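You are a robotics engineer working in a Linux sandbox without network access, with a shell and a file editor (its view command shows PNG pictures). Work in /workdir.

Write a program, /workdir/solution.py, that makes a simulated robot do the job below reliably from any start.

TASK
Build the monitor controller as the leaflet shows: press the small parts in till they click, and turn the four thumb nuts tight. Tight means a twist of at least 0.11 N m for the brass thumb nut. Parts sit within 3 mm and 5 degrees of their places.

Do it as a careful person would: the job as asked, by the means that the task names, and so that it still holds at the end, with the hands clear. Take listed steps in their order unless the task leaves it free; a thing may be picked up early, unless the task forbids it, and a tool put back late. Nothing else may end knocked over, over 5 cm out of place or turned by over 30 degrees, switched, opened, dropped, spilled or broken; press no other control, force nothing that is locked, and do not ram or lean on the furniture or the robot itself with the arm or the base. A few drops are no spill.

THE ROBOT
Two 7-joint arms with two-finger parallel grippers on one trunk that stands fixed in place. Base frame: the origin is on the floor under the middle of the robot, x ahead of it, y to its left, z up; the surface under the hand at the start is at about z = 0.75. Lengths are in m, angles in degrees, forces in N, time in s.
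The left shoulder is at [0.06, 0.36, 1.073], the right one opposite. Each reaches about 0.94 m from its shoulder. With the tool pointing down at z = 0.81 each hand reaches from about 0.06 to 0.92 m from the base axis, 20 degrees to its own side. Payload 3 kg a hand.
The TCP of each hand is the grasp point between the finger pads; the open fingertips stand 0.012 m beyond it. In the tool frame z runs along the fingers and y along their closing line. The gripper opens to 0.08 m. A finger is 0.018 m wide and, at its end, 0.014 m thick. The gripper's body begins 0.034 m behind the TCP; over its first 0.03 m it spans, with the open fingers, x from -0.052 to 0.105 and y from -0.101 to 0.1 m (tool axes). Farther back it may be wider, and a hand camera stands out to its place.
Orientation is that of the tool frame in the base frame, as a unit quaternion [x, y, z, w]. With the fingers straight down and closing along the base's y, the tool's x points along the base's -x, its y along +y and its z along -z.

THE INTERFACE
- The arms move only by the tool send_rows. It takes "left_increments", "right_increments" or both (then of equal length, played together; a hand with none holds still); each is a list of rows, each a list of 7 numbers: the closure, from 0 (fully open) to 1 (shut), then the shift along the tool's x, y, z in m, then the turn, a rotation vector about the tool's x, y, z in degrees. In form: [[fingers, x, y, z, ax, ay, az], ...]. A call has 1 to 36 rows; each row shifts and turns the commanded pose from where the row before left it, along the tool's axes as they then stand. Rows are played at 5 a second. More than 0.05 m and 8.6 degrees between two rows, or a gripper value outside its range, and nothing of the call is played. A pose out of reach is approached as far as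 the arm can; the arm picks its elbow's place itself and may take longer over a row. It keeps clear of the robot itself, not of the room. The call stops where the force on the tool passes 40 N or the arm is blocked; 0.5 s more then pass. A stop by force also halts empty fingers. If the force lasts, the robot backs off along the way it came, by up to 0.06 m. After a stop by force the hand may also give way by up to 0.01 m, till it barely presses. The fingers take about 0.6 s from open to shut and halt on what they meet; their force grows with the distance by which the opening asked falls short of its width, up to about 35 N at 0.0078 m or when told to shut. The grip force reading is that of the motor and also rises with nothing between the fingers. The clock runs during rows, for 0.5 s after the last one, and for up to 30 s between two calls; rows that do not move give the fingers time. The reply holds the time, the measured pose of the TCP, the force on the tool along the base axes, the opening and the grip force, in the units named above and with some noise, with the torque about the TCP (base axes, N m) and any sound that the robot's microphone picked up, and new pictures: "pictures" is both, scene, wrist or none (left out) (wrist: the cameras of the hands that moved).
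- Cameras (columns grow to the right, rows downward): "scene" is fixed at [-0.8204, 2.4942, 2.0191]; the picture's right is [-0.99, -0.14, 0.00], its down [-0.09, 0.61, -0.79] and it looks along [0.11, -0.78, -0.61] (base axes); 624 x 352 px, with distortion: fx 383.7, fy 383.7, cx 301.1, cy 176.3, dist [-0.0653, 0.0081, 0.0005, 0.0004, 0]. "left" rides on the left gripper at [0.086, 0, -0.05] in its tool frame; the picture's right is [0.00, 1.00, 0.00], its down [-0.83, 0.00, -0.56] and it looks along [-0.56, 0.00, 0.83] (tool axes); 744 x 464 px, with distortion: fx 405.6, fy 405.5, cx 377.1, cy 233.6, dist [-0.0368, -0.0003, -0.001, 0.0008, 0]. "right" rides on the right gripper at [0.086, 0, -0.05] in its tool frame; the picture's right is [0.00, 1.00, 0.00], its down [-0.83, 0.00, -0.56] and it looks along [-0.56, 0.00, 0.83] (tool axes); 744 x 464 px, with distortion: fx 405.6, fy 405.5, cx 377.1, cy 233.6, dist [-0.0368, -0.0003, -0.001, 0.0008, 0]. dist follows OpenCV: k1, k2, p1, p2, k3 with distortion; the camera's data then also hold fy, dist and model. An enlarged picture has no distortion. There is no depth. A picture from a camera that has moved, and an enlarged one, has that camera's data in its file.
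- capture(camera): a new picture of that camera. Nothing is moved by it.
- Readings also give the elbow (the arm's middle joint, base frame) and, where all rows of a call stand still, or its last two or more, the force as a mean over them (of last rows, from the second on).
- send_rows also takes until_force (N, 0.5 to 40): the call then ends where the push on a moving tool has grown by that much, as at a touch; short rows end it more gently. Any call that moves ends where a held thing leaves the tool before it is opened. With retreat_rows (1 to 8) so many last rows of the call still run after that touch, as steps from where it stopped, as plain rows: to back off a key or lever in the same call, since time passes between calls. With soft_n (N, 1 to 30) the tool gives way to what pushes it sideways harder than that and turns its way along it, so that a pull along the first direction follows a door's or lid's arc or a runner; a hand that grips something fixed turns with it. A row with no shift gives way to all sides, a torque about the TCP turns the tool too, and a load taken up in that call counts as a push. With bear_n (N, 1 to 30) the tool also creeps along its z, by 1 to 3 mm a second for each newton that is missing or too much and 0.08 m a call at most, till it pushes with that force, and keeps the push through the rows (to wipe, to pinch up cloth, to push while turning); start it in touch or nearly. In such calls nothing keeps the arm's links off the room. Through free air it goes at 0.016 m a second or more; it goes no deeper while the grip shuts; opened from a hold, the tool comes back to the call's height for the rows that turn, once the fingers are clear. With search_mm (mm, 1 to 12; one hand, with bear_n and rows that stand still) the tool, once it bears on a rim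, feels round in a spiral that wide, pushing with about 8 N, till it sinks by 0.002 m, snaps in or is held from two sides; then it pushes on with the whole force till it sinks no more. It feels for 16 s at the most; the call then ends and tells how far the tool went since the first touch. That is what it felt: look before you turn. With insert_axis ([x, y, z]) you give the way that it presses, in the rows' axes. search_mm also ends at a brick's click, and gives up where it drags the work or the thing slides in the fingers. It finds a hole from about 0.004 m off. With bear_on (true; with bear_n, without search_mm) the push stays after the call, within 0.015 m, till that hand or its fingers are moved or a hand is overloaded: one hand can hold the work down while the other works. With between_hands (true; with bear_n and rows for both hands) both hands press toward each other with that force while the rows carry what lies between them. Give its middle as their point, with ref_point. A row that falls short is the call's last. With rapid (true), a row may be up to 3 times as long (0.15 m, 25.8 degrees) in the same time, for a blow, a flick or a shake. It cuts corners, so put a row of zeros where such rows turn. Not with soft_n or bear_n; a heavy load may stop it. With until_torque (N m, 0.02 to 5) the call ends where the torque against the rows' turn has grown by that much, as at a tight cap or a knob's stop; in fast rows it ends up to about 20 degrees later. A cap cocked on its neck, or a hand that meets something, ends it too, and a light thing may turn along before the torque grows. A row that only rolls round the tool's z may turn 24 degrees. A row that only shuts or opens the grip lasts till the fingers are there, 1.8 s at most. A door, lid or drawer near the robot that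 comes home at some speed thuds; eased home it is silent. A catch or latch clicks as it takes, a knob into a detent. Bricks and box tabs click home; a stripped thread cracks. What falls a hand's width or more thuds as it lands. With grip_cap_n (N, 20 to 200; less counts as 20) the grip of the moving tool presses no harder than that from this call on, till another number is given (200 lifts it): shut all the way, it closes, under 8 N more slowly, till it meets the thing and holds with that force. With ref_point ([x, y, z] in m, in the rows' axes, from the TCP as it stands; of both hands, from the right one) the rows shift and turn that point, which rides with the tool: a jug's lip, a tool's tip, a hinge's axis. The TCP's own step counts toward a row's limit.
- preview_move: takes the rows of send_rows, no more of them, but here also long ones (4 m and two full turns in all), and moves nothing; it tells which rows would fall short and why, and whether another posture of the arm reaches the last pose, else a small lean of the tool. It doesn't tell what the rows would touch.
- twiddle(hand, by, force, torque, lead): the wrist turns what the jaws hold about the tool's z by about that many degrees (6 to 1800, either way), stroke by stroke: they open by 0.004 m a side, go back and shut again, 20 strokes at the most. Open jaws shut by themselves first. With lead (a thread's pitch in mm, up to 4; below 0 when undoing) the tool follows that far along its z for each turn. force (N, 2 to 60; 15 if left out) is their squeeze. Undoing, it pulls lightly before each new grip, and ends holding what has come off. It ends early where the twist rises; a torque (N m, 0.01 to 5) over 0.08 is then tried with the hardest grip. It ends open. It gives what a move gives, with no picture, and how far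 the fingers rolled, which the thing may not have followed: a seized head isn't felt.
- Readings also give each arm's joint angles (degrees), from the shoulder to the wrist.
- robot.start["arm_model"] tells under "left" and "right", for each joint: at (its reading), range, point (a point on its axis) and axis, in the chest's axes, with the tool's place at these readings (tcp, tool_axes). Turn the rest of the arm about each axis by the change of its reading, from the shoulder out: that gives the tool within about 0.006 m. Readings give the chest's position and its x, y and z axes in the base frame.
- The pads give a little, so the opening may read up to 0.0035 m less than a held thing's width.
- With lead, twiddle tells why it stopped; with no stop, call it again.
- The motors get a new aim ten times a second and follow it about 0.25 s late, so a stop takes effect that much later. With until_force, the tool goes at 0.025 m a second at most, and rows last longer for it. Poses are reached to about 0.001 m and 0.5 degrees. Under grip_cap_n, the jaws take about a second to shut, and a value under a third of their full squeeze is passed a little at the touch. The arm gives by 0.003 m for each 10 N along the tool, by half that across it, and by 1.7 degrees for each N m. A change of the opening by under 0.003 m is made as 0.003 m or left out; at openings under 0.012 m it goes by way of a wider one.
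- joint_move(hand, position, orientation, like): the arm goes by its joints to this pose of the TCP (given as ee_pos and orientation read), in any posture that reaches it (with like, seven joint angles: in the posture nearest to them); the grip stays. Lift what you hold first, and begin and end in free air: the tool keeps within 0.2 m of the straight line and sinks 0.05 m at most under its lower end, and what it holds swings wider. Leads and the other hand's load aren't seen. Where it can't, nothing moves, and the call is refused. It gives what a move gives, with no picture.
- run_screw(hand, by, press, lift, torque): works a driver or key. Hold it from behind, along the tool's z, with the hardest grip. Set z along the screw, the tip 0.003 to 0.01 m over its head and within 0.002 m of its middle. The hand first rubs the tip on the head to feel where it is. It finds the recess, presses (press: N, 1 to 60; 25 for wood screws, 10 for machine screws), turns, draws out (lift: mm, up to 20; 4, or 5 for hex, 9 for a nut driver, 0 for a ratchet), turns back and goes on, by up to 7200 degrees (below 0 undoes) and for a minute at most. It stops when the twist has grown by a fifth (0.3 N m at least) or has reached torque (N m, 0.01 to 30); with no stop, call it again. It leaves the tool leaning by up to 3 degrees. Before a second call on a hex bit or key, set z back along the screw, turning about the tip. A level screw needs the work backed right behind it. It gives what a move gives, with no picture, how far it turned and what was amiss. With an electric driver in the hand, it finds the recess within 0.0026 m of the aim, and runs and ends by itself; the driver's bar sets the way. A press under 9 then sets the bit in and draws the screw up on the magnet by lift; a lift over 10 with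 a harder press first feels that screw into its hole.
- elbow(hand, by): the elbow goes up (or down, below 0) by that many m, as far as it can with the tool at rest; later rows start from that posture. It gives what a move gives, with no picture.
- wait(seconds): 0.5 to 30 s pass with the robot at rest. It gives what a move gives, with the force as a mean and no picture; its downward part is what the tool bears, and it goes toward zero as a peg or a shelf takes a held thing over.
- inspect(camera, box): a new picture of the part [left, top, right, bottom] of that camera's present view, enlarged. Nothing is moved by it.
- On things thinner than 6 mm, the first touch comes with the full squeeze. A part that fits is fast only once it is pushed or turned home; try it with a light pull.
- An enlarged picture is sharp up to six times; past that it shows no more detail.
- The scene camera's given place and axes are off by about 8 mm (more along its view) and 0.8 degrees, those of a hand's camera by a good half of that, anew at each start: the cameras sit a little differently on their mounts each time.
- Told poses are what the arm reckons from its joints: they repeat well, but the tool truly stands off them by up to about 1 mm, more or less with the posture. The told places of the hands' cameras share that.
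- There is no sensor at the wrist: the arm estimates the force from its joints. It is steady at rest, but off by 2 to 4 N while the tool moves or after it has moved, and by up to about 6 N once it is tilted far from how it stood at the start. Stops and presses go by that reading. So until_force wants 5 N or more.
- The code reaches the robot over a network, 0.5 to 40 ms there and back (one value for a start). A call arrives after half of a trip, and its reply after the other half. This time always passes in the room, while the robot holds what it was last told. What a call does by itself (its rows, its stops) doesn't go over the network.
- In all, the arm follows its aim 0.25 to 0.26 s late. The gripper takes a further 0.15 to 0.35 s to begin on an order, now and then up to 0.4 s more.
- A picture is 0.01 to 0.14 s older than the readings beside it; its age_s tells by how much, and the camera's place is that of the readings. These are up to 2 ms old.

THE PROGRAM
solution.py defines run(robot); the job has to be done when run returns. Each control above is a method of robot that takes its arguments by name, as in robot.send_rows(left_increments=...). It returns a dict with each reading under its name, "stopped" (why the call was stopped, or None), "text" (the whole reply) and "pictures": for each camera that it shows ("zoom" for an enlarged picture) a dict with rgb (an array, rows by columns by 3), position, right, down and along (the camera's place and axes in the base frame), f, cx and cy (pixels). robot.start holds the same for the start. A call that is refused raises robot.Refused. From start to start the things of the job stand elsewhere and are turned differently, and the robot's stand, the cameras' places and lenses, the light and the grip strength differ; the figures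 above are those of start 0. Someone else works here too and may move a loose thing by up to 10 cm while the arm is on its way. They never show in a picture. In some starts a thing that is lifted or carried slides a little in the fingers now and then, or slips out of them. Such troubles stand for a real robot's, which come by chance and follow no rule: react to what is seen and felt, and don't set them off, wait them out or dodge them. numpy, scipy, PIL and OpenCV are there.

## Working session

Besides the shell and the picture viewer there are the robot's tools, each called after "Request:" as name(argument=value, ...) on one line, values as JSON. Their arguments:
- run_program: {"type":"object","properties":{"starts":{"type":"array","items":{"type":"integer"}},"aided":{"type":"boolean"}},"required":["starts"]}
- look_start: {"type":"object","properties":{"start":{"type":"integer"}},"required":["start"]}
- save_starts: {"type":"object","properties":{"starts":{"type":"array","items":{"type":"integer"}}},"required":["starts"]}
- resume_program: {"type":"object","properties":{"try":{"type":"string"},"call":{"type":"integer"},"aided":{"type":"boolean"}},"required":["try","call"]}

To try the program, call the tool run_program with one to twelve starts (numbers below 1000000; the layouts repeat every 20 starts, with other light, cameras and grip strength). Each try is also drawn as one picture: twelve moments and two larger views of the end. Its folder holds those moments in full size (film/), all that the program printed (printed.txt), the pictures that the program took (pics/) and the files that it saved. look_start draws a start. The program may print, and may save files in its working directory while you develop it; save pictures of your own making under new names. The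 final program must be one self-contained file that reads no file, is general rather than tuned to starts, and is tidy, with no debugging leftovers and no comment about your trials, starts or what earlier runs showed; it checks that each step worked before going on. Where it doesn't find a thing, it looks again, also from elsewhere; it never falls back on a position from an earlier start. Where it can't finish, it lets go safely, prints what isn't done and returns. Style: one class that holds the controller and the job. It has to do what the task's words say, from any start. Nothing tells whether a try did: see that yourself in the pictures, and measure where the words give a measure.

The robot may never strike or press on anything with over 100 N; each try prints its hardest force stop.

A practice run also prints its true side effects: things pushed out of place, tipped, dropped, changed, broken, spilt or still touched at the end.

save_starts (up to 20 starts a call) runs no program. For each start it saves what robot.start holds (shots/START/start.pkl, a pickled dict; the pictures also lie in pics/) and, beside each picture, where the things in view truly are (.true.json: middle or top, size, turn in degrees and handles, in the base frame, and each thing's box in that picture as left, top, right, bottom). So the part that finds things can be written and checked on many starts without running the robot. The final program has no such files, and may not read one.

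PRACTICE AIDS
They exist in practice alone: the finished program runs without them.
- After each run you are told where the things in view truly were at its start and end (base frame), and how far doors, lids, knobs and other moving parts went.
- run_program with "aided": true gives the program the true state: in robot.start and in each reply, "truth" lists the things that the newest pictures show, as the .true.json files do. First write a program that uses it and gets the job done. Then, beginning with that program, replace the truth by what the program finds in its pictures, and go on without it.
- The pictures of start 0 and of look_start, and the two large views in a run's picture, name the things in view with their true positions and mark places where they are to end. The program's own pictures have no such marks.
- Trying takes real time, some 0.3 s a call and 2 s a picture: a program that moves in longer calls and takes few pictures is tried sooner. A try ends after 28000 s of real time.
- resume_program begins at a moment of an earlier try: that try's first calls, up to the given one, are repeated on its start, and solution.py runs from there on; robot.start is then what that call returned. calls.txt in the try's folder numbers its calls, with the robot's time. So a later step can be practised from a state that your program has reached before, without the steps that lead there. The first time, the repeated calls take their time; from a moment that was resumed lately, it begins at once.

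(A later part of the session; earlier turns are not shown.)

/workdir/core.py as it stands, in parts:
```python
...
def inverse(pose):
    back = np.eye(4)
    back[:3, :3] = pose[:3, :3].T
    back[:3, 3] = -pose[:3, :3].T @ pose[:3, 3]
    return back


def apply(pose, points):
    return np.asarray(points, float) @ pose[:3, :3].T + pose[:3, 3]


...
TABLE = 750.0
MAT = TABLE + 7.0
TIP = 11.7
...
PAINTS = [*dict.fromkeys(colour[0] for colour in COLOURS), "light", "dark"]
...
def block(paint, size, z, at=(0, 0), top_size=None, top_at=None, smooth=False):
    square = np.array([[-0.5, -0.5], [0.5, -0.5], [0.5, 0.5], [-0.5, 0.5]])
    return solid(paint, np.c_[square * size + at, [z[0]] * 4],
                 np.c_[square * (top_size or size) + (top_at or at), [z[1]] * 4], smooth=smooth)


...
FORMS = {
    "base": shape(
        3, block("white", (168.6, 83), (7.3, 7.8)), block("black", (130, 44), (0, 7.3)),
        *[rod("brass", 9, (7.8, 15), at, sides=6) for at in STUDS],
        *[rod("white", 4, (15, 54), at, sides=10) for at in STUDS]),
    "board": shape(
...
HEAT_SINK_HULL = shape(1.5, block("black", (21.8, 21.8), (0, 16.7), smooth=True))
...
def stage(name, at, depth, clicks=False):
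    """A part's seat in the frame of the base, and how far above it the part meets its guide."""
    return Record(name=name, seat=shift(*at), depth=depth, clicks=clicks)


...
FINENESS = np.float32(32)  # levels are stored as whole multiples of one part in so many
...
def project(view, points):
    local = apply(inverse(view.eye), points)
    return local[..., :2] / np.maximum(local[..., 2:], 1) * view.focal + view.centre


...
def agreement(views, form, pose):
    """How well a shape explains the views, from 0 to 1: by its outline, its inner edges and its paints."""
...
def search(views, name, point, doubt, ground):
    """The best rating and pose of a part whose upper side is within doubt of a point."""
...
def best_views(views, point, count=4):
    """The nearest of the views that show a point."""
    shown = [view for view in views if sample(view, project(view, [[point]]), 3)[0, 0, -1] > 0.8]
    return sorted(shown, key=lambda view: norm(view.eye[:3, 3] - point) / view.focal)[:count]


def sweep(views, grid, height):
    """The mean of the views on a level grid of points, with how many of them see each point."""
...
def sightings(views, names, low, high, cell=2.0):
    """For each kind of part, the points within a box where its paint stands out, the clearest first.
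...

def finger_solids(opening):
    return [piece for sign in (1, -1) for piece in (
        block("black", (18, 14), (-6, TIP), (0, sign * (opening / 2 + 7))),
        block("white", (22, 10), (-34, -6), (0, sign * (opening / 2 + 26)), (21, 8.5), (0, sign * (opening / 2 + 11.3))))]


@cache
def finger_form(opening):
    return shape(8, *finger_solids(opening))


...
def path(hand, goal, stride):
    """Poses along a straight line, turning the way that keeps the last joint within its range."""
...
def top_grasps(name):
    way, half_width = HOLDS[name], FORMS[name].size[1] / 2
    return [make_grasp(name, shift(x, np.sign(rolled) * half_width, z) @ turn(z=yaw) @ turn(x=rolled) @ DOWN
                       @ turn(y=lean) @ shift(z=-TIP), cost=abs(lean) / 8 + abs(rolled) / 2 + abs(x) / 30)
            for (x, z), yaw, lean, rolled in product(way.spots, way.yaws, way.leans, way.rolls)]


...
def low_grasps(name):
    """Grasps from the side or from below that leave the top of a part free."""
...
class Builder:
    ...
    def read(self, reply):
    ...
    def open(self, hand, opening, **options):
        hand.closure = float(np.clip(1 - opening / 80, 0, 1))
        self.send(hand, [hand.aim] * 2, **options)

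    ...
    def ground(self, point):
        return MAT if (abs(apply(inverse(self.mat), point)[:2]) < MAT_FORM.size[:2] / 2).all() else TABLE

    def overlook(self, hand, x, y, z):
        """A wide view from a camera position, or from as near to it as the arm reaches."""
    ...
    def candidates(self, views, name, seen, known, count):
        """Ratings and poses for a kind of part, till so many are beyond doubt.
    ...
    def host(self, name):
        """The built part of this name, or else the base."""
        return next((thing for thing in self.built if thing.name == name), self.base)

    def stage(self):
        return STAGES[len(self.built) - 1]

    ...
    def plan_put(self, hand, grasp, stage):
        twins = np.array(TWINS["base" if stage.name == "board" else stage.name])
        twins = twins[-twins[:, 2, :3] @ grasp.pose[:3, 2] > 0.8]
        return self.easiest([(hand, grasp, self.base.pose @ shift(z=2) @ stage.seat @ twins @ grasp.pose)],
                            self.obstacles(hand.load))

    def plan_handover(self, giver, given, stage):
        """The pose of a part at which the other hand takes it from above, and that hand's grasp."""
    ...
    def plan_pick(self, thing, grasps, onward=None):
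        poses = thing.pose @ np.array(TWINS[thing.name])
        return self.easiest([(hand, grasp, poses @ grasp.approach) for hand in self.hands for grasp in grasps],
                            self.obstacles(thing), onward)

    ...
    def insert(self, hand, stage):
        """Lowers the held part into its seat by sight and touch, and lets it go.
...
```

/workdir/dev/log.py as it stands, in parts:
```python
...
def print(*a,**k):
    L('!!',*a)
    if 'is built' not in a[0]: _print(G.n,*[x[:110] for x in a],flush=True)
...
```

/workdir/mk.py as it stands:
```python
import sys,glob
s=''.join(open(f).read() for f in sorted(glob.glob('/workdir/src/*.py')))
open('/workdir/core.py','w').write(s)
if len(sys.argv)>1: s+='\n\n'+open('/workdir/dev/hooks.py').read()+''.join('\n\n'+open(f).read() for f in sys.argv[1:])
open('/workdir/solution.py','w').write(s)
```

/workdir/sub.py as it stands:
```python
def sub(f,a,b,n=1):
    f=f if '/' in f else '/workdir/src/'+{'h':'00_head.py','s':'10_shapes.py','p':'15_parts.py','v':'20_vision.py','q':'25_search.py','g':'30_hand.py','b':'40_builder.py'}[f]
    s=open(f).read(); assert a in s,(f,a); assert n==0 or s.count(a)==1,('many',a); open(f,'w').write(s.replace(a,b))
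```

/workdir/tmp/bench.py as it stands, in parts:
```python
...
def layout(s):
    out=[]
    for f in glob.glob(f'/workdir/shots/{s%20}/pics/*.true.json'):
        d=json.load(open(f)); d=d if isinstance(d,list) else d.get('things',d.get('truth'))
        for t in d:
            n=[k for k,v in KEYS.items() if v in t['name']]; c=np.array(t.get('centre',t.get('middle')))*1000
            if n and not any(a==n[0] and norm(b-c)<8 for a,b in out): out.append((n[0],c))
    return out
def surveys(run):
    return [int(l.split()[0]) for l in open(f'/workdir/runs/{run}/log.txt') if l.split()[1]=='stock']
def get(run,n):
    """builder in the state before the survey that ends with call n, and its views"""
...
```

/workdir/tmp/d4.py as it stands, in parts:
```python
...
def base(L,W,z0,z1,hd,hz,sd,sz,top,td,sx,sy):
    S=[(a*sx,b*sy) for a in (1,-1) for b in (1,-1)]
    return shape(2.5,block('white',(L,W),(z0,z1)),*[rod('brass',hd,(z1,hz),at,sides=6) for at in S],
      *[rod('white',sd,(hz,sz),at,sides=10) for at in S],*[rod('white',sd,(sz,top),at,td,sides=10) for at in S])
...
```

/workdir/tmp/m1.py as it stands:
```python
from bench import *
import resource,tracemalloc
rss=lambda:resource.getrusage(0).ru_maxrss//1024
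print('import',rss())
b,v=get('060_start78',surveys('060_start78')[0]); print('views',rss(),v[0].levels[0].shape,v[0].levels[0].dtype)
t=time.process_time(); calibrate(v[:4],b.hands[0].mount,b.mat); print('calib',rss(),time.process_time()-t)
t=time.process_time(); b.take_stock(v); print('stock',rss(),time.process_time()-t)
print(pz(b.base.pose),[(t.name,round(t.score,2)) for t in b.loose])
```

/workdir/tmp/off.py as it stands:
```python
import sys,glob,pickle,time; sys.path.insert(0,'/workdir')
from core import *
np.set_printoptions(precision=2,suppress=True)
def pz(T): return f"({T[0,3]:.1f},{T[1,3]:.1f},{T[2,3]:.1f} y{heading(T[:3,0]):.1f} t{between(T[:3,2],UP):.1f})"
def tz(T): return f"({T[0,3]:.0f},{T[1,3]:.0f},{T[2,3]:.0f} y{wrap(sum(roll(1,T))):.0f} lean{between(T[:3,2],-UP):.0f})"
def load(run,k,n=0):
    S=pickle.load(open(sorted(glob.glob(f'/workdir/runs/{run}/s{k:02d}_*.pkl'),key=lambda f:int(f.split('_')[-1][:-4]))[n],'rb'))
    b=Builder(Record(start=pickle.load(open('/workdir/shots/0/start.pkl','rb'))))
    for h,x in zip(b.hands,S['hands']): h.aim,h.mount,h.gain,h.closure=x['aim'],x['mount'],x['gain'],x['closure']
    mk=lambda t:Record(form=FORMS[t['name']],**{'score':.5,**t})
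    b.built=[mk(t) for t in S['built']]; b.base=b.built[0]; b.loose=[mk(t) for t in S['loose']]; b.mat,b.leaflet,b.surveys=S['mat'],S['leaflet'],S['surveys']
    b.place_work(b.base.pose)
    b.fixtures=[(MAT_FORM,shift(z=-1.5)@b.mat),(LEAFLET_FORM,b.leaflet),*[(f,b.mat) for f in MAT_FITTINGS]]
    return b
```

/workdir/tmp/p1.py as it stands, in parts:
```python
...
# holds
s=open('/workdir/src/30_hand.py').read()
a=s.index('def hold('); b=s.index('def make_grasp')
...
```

```bash
cd /workdir && grep -A14 "h 6.9" runs/060_start64/log.txt | cut -c1-250; echo; grep -h "confirm nut" runs/060_*/log.txt | awk '{print $4, $5, $(NF-4),$(NF-3),$(NF-2),$NF}' | sed 's/([0-9.-]*,[0-9.-]*,//' | tr '\n' '|'; echo; grep -h "STOP twiddle" runs/060_*/log.txt | cut -c6-150 | sed 's/[0-9]\+ /N /g' | sort | uniq -c | sort -rn | head
```

```text
 773 feel insert touch left [-0.2, -0.6, 8.9] F [-0.7, -1.4, -1.4] h 6.9
 776 push 12 2.5 calls 3 [-4.8, -4.9, 4.7] (720,8,828 y74 lean1) h 6.0
 777   in (720,8,828 y74 lean1) False
 781 twiddle [719.4, 8.3, 826.7] ['fingers rolled: 720.0', 'strokes: 5'] [0.13, 0.05, -0.12]
 783 twiddle [719.7, 7.8, 826.0] ['fingers rolled: 720.0', 'strokes: 5'] [-0.04, 0.0, 0.01]
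 785 twiddle [719.7, 7.8, 825.5] ['fingers rolled: 720.0', 'strokes: 5'] [0.03, -0.04, -0.07]
 787 STOP twiddle the twist at the wrist rose to the torque asked for
 787 twiddle [719.4, 8.2, 823.1] ['fingers rolled: 2.0', 'strokes: 2'] [0.06, -0.08, -0.21]
 792 sight_work base 0.49 (698.1,-55.0,757.0 y-90.2 t0.0) moved [1.3, -0.5, -0.0] [-0.0, -0.0, 0.2] truth[-0.1, 0.0, 0.0] y-90.0 t0
 793 confirm nut 0.68 (720.0,7.6,804.5 y-90.1 t0.2) moved [-0.3, -0.3, -0.1] [0.1, -0.1, 0.0] truth[0.0, 0.4, 0.7] y-112.0 t0
 793 ===== nut 14 sim 1404.6 real 2221
 802 study nut 0.64 (815.8,-322.8,757.8 y1.1 t1.2) moved [0.0, 0.0, 0.0] [0.2, -0.1, -0.1] truth[0.2, -0.1, -0.5] y-38.0 t0
 802 take nut right (816,-323,774 y55 lean1) cost 3.7 touch 24 room 6.4
 806 take nut 0.7 (816.0,-323.0,756.9 y24.5 t1.2) moved [0.3, -0.1, 0.0] [-0.0, 0.0, 0.0] truth[-0.1, 0.1, 0.3] y-38.0 t0
 809   held 17.3 of 18.5 miss [-0.0, 0.0, -0.2]

0.7 804.8 truth[-0.0, 0.3, 0.4] t0|0.68 804.8 truth[-0.0, 0.5, 0.5] t0|0.66 805.2 truth[-0.4, 0.7, 0.0] t0|0.64 804.6 truth[-0.5, 0.2, 0.7] t0|0.68 804.8 truth[-0.6, 0.1, 0.5] t0|0.68 805.0 truth[-0.2, 0.8, 0.2] t0|0.62 805.5 truth[-0.7, 0.6, -0.3] t0|0.58 804.7 truth[0.3, -0.1, 0.5] t0|0.68 804.8 truth[1.0, -0.5, 0.4] t0|0.69 804.6 truth[1.1, 0.3, 0.6] t0|0.72 804.5 truth[-0.1, 0.1, 0.7] t0|0.66 804.3 truth[0.7, -0.5, 0.9] t0|0.65 804.4 truth[-0.1, 0.0, 0.8] t0|0.68 804.5 truth[0.0, 0.4, 0.7] t0|0.66 804.7 truth[-0.2, -0.4, 0.5] t0|0.6 805.2 truth[-0.2, 0.7, 0.0] t0|0.68 804.9 truth[0.1, 1.0, 0.3] t0|0.73 804.7 truth[0.3, 0.9, 0.6] t0|0.72 805.0 truth[-0.3, 0.2, 0.2] t0|0.72 804.3 truth[-0.1, 0.5, 0.9] t0|0.66 804.5 truth[-0.5, -0.7, 0.7] t0|0.65 804.7 truth[-0.4, -0.5, 0.6] t0|0.65 804.6 truth[-0.4, -0.2, 0.6] t0|0.7 804.8 truth[0.4, 0.3, 0.4] t0|0.71 804.6 truth[0.6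, 0.5, 0.7] t0|0.68 804.4 truth[-0.3, -0.3, 0.8] t0|0.65 804.0 truth[0.2, -0.3, 1.2] t0|0.69 804.2 truth[0.9, -0.3, 1.0] t0|0.67 804.2 truth[1.0, -0.5, 1.0] t0|0.69 804.7 truth[0.6, -0.9, 0.5] t0|0.69 804.6 truth[0.4, -0.5, 0.6] t0|0.63 804.9 truth[-0.3, -0.1, 0.3] t0|0.66 805.7 truth[-1.2, 1.4, -0.5] t0|0.71 805.2 truth[-1.0, 0.0, 0.0] t0|0.68 804.7 truth[-0.3, 0.4, 0.5] t0|0.67 805.2 truth[-0.4, -0.3, 0.0] t0|
     36 STOP twiddle the twist at the wrist rose to the torque asked for
```

View /workdir/runs/060_start64/film.png

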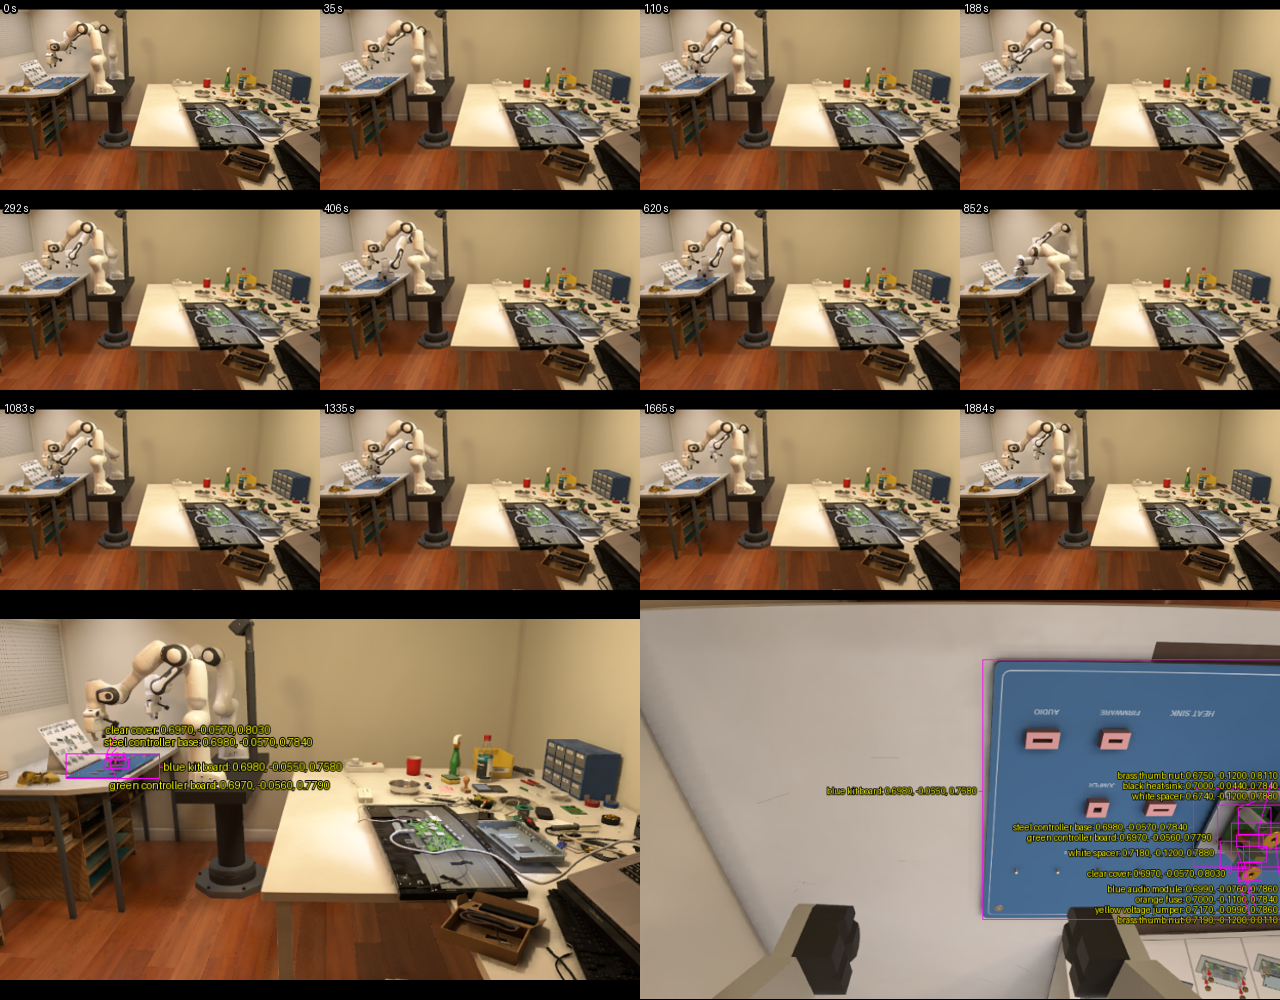

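```bash
cd /workdir/tmp && cat b3.py | head -30; grep " stock " ../runs/060_start77/log.txt | cut -c1-520 | sed 's/spacer[^ ]* //g; s/nut[^ ]* //g'; cat > t1.py <<'E'
from bench import *
b,v=get('060_start77',32)
seen=sightings(v,{'heat sink'},b.mat[:3,3]+[-225,-420,-1],b.mat[:3,3]+[186,450,37]); print(seen['heat sink'][:14])
p=np.array([804,81,773.]); near=best_views(v,p); print(len(near)); s,T=search(near,'heat sink',p,4,MAT); print(s,pz(T))
ims=[]
for w in near:
    c=project(w,p).astype(int); im=np.clip(w.levels[0][...,2::-1]/FINENESS,0,255).astype(np.uint8); im=cv2.copyMakeBorder(im,60,60,60,60,0)
    ims.append(cv2.resize(im[c[1]:c[1]+120,c[0]:c[0]+120][::-1,::-1],None,fx=2.5,fy=2.5))
cv2.imwrite('v.png',np.hstack(ims))
E
python3 t1.py
```

```text
from b1 import *
def job(a):
    run,n=a; b,views=get(run,n); T=truth(run); log=[]
    f=b.candidates
    def c(*a):
        r=f(*a); log.extend(r); return r
    b.candidates=c; t=time.time()
    try: b.take_stock(views)
    except RuntimeError as e: return f'{run} {n} {e}'
    out=[]; lo={}
    for th in [b.host('board')]+b.loose:
        m=apply(th.pose,th.form.middle); sc=max([s for s,nm,p in log if nm==th.name and norm(p[:3,3]-th.pose[:3,3])<3]+[0])
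        ok=any(nm==th.name and norm(c[:2]-m[:2])<6 for nm,c in T)
        if not ok and th is not b.host('board'): out.append(f"?{th.name}{m.round().astype(int).tolist()}{sc:.2f}")
        elif sc<0.5: out.append(f"{th.name}{sc:.2f}")
    wanted=[s.name for s in STAGES[len(b.built)-1:]]
    for nm in set(wanted):
        k=wanted.count(nm)-sum(t.name==nm for t in b.loose)
        if k: out.append(f'MISSING {nm}x{k}')
    fa=[(round(s,2),nm) for s,nm,p in log if not any(t.name==nm and norm(apply(t.pose,t.form.middle)-apply(p,t.form.middle))<(40 if nm in LARGE else 12) for t in b.loose+b.built)]
    return f"{run[4:]} {n} {time.time()-t:.0f}s: "+' '.join(out)+' | false '+' '.join(f'{n}{s}' for s,n in sorted(fa)[::-1][:3])
if __name__=='__main__':
    J=[j for j in JOBS if len(sys.argv)<2 or j[0][9:] in sys.argv[1:]]
    with Pool(2) as p:
        for l in p.imap(job,J): print(l,flush=True)
  32 stock 192 s (691.6,13.2,757.0 y92.0 t0.0) board[495,66,765]0.52 cover[661,252,766]0.40 jumper[605,-168,761]0.63 redmodule[616,-138,760]0.58 heatsink[438,-150,758]0.57 fuse[552,-55,760]0.54 bluemodule[518,-137,760]0.47
 111 stock 44 s (691.8,13.2,757.0 y-88.3 t0.0) cover[661,252,766]0.45 jumper[605,-168,761]0.69 redmodule[616,-138,760]0.68 fuse[552,-55,759]0.62 heatsink[438,-83,773]0.55 bluemodule[518,-137,760]0.51
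 144 stock 44 s (691.8,13.3,757.0 y-88.4 t0.0) cover[661,252,766]0.46 jumper[605,-168,761]0.64 fuse[552,-55,759]0.62 bluemodule[518,-137,760]0.55 redmodule[616,-138,760]0.55 heatsink[804,81,765]0.49
 295 stock 28 s (691.1,13.9,757.0 y-88.2 t0.0) cover[661,252,766]0.46 jumper[605,-169,761]0.66 fuse[552,-55,759]0.62 redmodule[523,-102,760]0.51
[[ 500.58   75.92  763.      0.44]
 [ 804.58   81.92  759.5     0.43]
 [ 468.58   33.92  763.      0.37]
 [ 504.58  109.92  763.      0.29]
 [ 438.58 -152.08  766.5     0.23]
 [ 438.58  -58.08  756.      0.23]
 [ 436.58 -130.08  791.      0.22]
 [ 436.58  -76.08  791.      0.21]
 [ 800.58  -64.08  756.      0.2 ]
 [ 470.58  107.92  763.      0.2 ]
 [ 438.58 -182.08  756.      0.19]
 [ 468.58   89.92  756.      0.19]
 [ 436.58 -104.08  756.      0.18]
 [ 648.58  285.92  756.      0.17]]
4
0.5053488615199144 (804.3,81.4,757.0 y152.8 t0.1)
```

View /workdir/tmp/v.png

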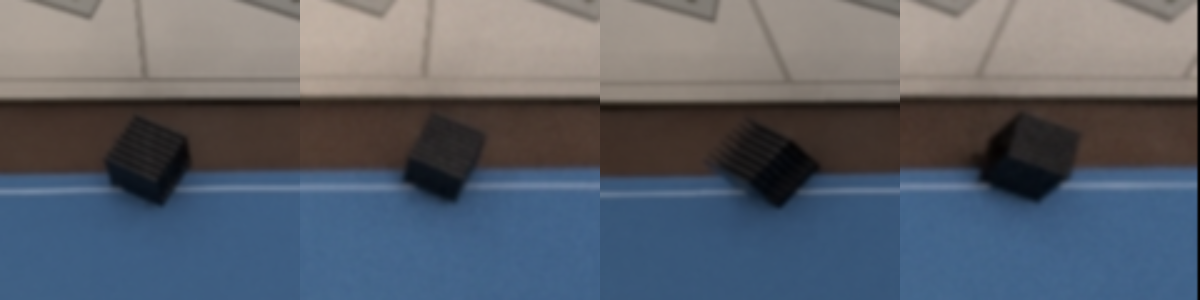

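```bash
cd /workdir/tmp && cat > t1.py <<'E'
from bench import *
b,v=get('060_start77',32)
p=np.array([438.6,-152,766.5]); near=best_views(v,p); print(len(near)); s,T=search(near,'heat sink',p,4,TABLE); print(s,pz(T),agreement(near,FORMS['heat sink'],T))
ims=[]
for w in near:
    c=project(w,p).astype(int); im=np.clip(w.levels[0][...,2::-1]/FINENESS*2,0,255).astype(np.uint8).copy()
    for q in project(w,apply(T,HEAT_SINK_HULL.corners)): cv2.circle(im,tuple(q.astype(int)),1,(0,255,0),-1)
    im=cv2.copyMakeBorder(im,80,80,80,80,0)
    ims.append(cv2.resize(im[c[1]:c[1]+160,c[0]:c[0]+160][::-1,::-1],None,fx=2,fy=2))
cv2.imwrite('v.png',np.hstack(ims))
E
python3 t1.py
```

```text
2
0.5013290165340509 (430.8,-148.4,754.6 y70.9 t87.9) [0.31 0.52 0.92]
```

View /workdir/tmp/v.png

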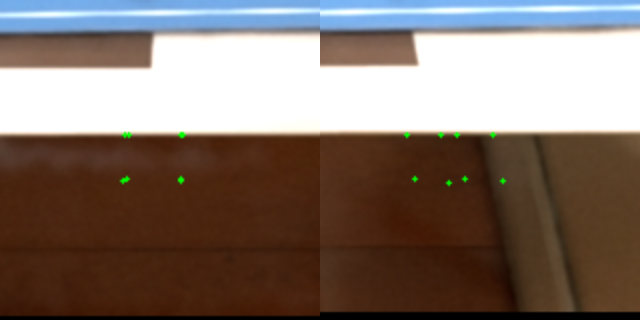

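```bash
cd /workdir/tmp && cat > t1.py <<'E'
from bench import *
for run in ['060_start77','060_start61','060_start68','060_start70','060_start78','060_start64','060_start62','053_start55','053_start59','053_start40']:
    b,v=get(run,surveys(run)[0]); xs=np.arange(-260,-150,2.); out=[]
    for y in (-280,0,280):
        grid=np.dstack(np.meshgrid(xs+b.mat[0,3],np.arange(y-20,y+20,4.)+b.mat[1,3])); p,seen=sweep(v,grid,TABLE)
        w=np.median(p[...,PAINTS.index('white')],axis=0); out.append((xs[np.argmax(w>0.5)],round(float(seen[:,0].mean()))))
    print(run,pz(b.mat),[(int(a),c) for a,c in out])
for s in range(20):
    L=layout(s); m=[t for f in glob.glob(f'/workdir/shots/{s}/pics/*.true.json') for t in json.load(open(f)) if 'blue kit' in t['name']]
    if m:
        k=np.array(m[0]['centre'])*1000; print(s,[(n,(c-k)[:2].round().astype(int).tolist()) for n,c in L if abs(c[0]-k[0])>160 or abs(c[1]-k[1])>320 and n!='spacer' or abs(c[1]-k[1])>400],end='; ')
E
python3 t1.py
```

```text
060_start77 (645.6,37.9,757.0 y0.8 t0.0) [(-198, 0), (-198, 0), (-198, 0)]
060_start61 (648.2,44.2,757.0 y0.0 t0.0) [(-200, 2), (-200, 1), (-200, 0)]
060_start68 (498.8,-5.8,757.0 y-0.1 t0.0) [(-200, 0), (-200, 2), (-200, 0)]
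060_start70 (698.5,95.1,757.0 y0.0 t0.0) [(-200, 0), (-200, 0), (-200, 0)]
060_start78 (599.1,87.2,757.0 y-1.3 t0.0) [(-202, 0), (-200, 0), (-200, 0)]
060_start64 (698.9,-55.4,757.0 y-0.0 t0.0) [(-202, 0), (-200, 1), (-200, 0)]
060_start62 (648.5,-5.7,757.0 y-0.1 t0.0) [(-202, 0), (-200, 1), (-200, 1)]
053_start55 (648.5,44.1,757.0 y-0.1 t0.0) [(-200, 0), (-200, 0), (-202, 0)]
053_start59 (648.7,-4.8,757.0 y-0.2 t0.0) [(-200, 0), (-200, 1), (-200, 0)]
053_start40 (552.0,-10.5,757.0 y-0.1 t0.0) [(-204, 0), (-204, 0), (-204, 0)]Traceback (most recent call last):
  File "/workdir/tmp/t1.py", line 9, in <module>
    L=layout(s); m=[t for f in glob.glob(f'/workdir/shots/{s}/pics/*.true.json') for t in json.load(open(f)) if 'blue kit' in t['name']]
                                                                                                                              ~^^^^^^^^
TypeError: string indices must be integers, not 'str'
```

```bash
cd /workdir && python3 - <<'E'
import sys; sys.path.insert(0,'/workdir')
from sub import sub
sub('p','''LEAFLET_FORM =''','''BENCH_EDGE = -200  # the near one, in the frame of the mat
LEAFLET_FORM =''')
sub('b','''        margin = np.array([50, 40, 0]) * min(self.failures // 2, 3)
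        seen = sightings(views, {host.name, *wanted}, self.mat[:3, 3] + [-225, -420, -1] - margin,
                         self.mat[:3, 3] + [186, 450, 37 + 20 * (len(self.built) > 1)] + margin * [0, 1, 0])
''','''        margin = 40 * min(self.failures // 2, 3)
        seen = sightings(views, {host.name, *wanted}, self.mat[:3, 3] + [BENCH_EDGE - 8, -420 - margin, -1],
                         self.mat[:3, 3] + [192, 450 + margin, 37 + 20 * (len(self.built) > 1)])
''')
sub('b','''        inside |= points[:, 2] < self.ground(points.mean(0)) - 8
        return inside.mean() < 0.1
''','''        inside |= points[:, 2] < self.ground(points.mean(0)) - 8
        return inside.mean() < 0.1 and apply(inverse(self.mat), points.mean(0))[0] > BENCH_EDGE
''')
sub('b','''(0.6 if stage.clicks else 2):''','''(0.6 if stage.clicks else 2.5):''')
sub('b','''        return [self.overlook(hand, *(self.mat[:3, 3] + spot + stray)) for hand in self.hands for spot in spots[hand.sign]]''',
'''        middle = self.mat[:3, 3] + stray
        return [self.overlook(hand, *(middle + spot)) for hand in self.hands for spot in spots[hand.sign]]''')
sub('b','''            found = [one for name in sorted(names) for one in self.candidates(views, name, seen, known, wanted.count(name))]''',
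'''            found = [one for name in sorted(names)
                     for one in self.candidates(views, name, seen, known, wanted.count(name))]''')
sub('b','''            plan = self.plan_pick(thing, low_grasps(thing.name), lambda hand, grasp: self.plan_handover(hand, grasp, stage))''',
'''            plan = self.plan_pick(thing, low_grasps(thing.name), partial(self.plan_handover, stage=stage))''')
sub('b','''top_grasps(thing.name), lambda hand, grasp: self.plan_put(hand, grasp, stage))''','''top_grasps(thing.name), partial(self.plan_put, stage=stage))''')
sub('h','from functools import cache','from functools import cache, partial')
E
python3 mk.py; awk 'length>120{print FILENAME":"FNR": "$0}' src/*.py
```

```text
src/30_hand.py:6:         block("white", (22, 10), (-34, -6), (0, sign * (opening / 2 + 26)), (21, 8.5), (0, sign * (opening / 2 + 11.3))))]
src/30_hand.py:31: PAD_POINTS = np.array([(sign * x, 0, z) for sign in (1, -1) for x in range(3, 9) for z in (*range(-5, 2), *range(6, 12))])
src/40_builder.py:571:         return (apply(inverse(self.base.pose) @ thing.pose, thing.form.middle) - apply(stage.seat, thing.form.middle))[2]
```

```bash
cd /workdir && python3 - <<'E'
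import sys; sys.path.insert(0,'/workdir')
from sub import sub
old=open('/workdir/src/30_hand.py').read()
a=old.index('def finger_solids'); z=old.index('@cache\ndef finger_form')
sub('g',old[a:z],'''def finger_solids(opening):
    solids = []
    for sign in (1, -1):
        tip, neck, root = ((0, sign * (opening / 2 + y)) for y in (7, 11.3, 26))
        solids += [block("black", (18, 14), (-6, TIP), tip), block("white", (22, 10), (-34, -6), root, (21, 8.5), neck)]
    return solids


''')
sub('g','''PAD_POINTS = np.array([(sign * x, 0, z) for sign in (1, -1) for x in range(3, 9) for z in (*range(-5, 2), *range(6, 12))])''',
'''PAD_POINTS = np.array(list(product([*range(-8, -2), *range(3, 9)], [0], [*range(-5, 2), *range(6, 12)])))''')
sub('b','''        return (apply(inverse(self.base.pose) @ thing.pose, thing.form.middle) - apply(stage.seat, thing.form.middle))[2]''',
'''        return (apply(thing.pose, thing.form.middle) - apply(self.base.pose @ stage.seat, thing.form.middle))[2]''')
E
python3 mk.py dev/log.py; awk 'length>120{print FILENAME":"FNR": "$0}' src/*.py; python3 -m pyflakes core.py 2>&1 | head -5; cd tmp; python3 m1.py | cut -c1-200
```

```text
python3.13: No module named pyflakes
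import 87
views 271 (462, 744, 16) int16
calib 271 0.720796126
stock 324 44.894284533
(570.0,85.8,757.0 y86.8 t0.0) [('board', np.float64(0.71)), ('cover', np.float64(0.45)), ('spacer', np.float64(0.8)), ('nut', np.float64(0.8)), ('spacer', np.float64(0.76)), ('nut', np.float64(0.74)),
```

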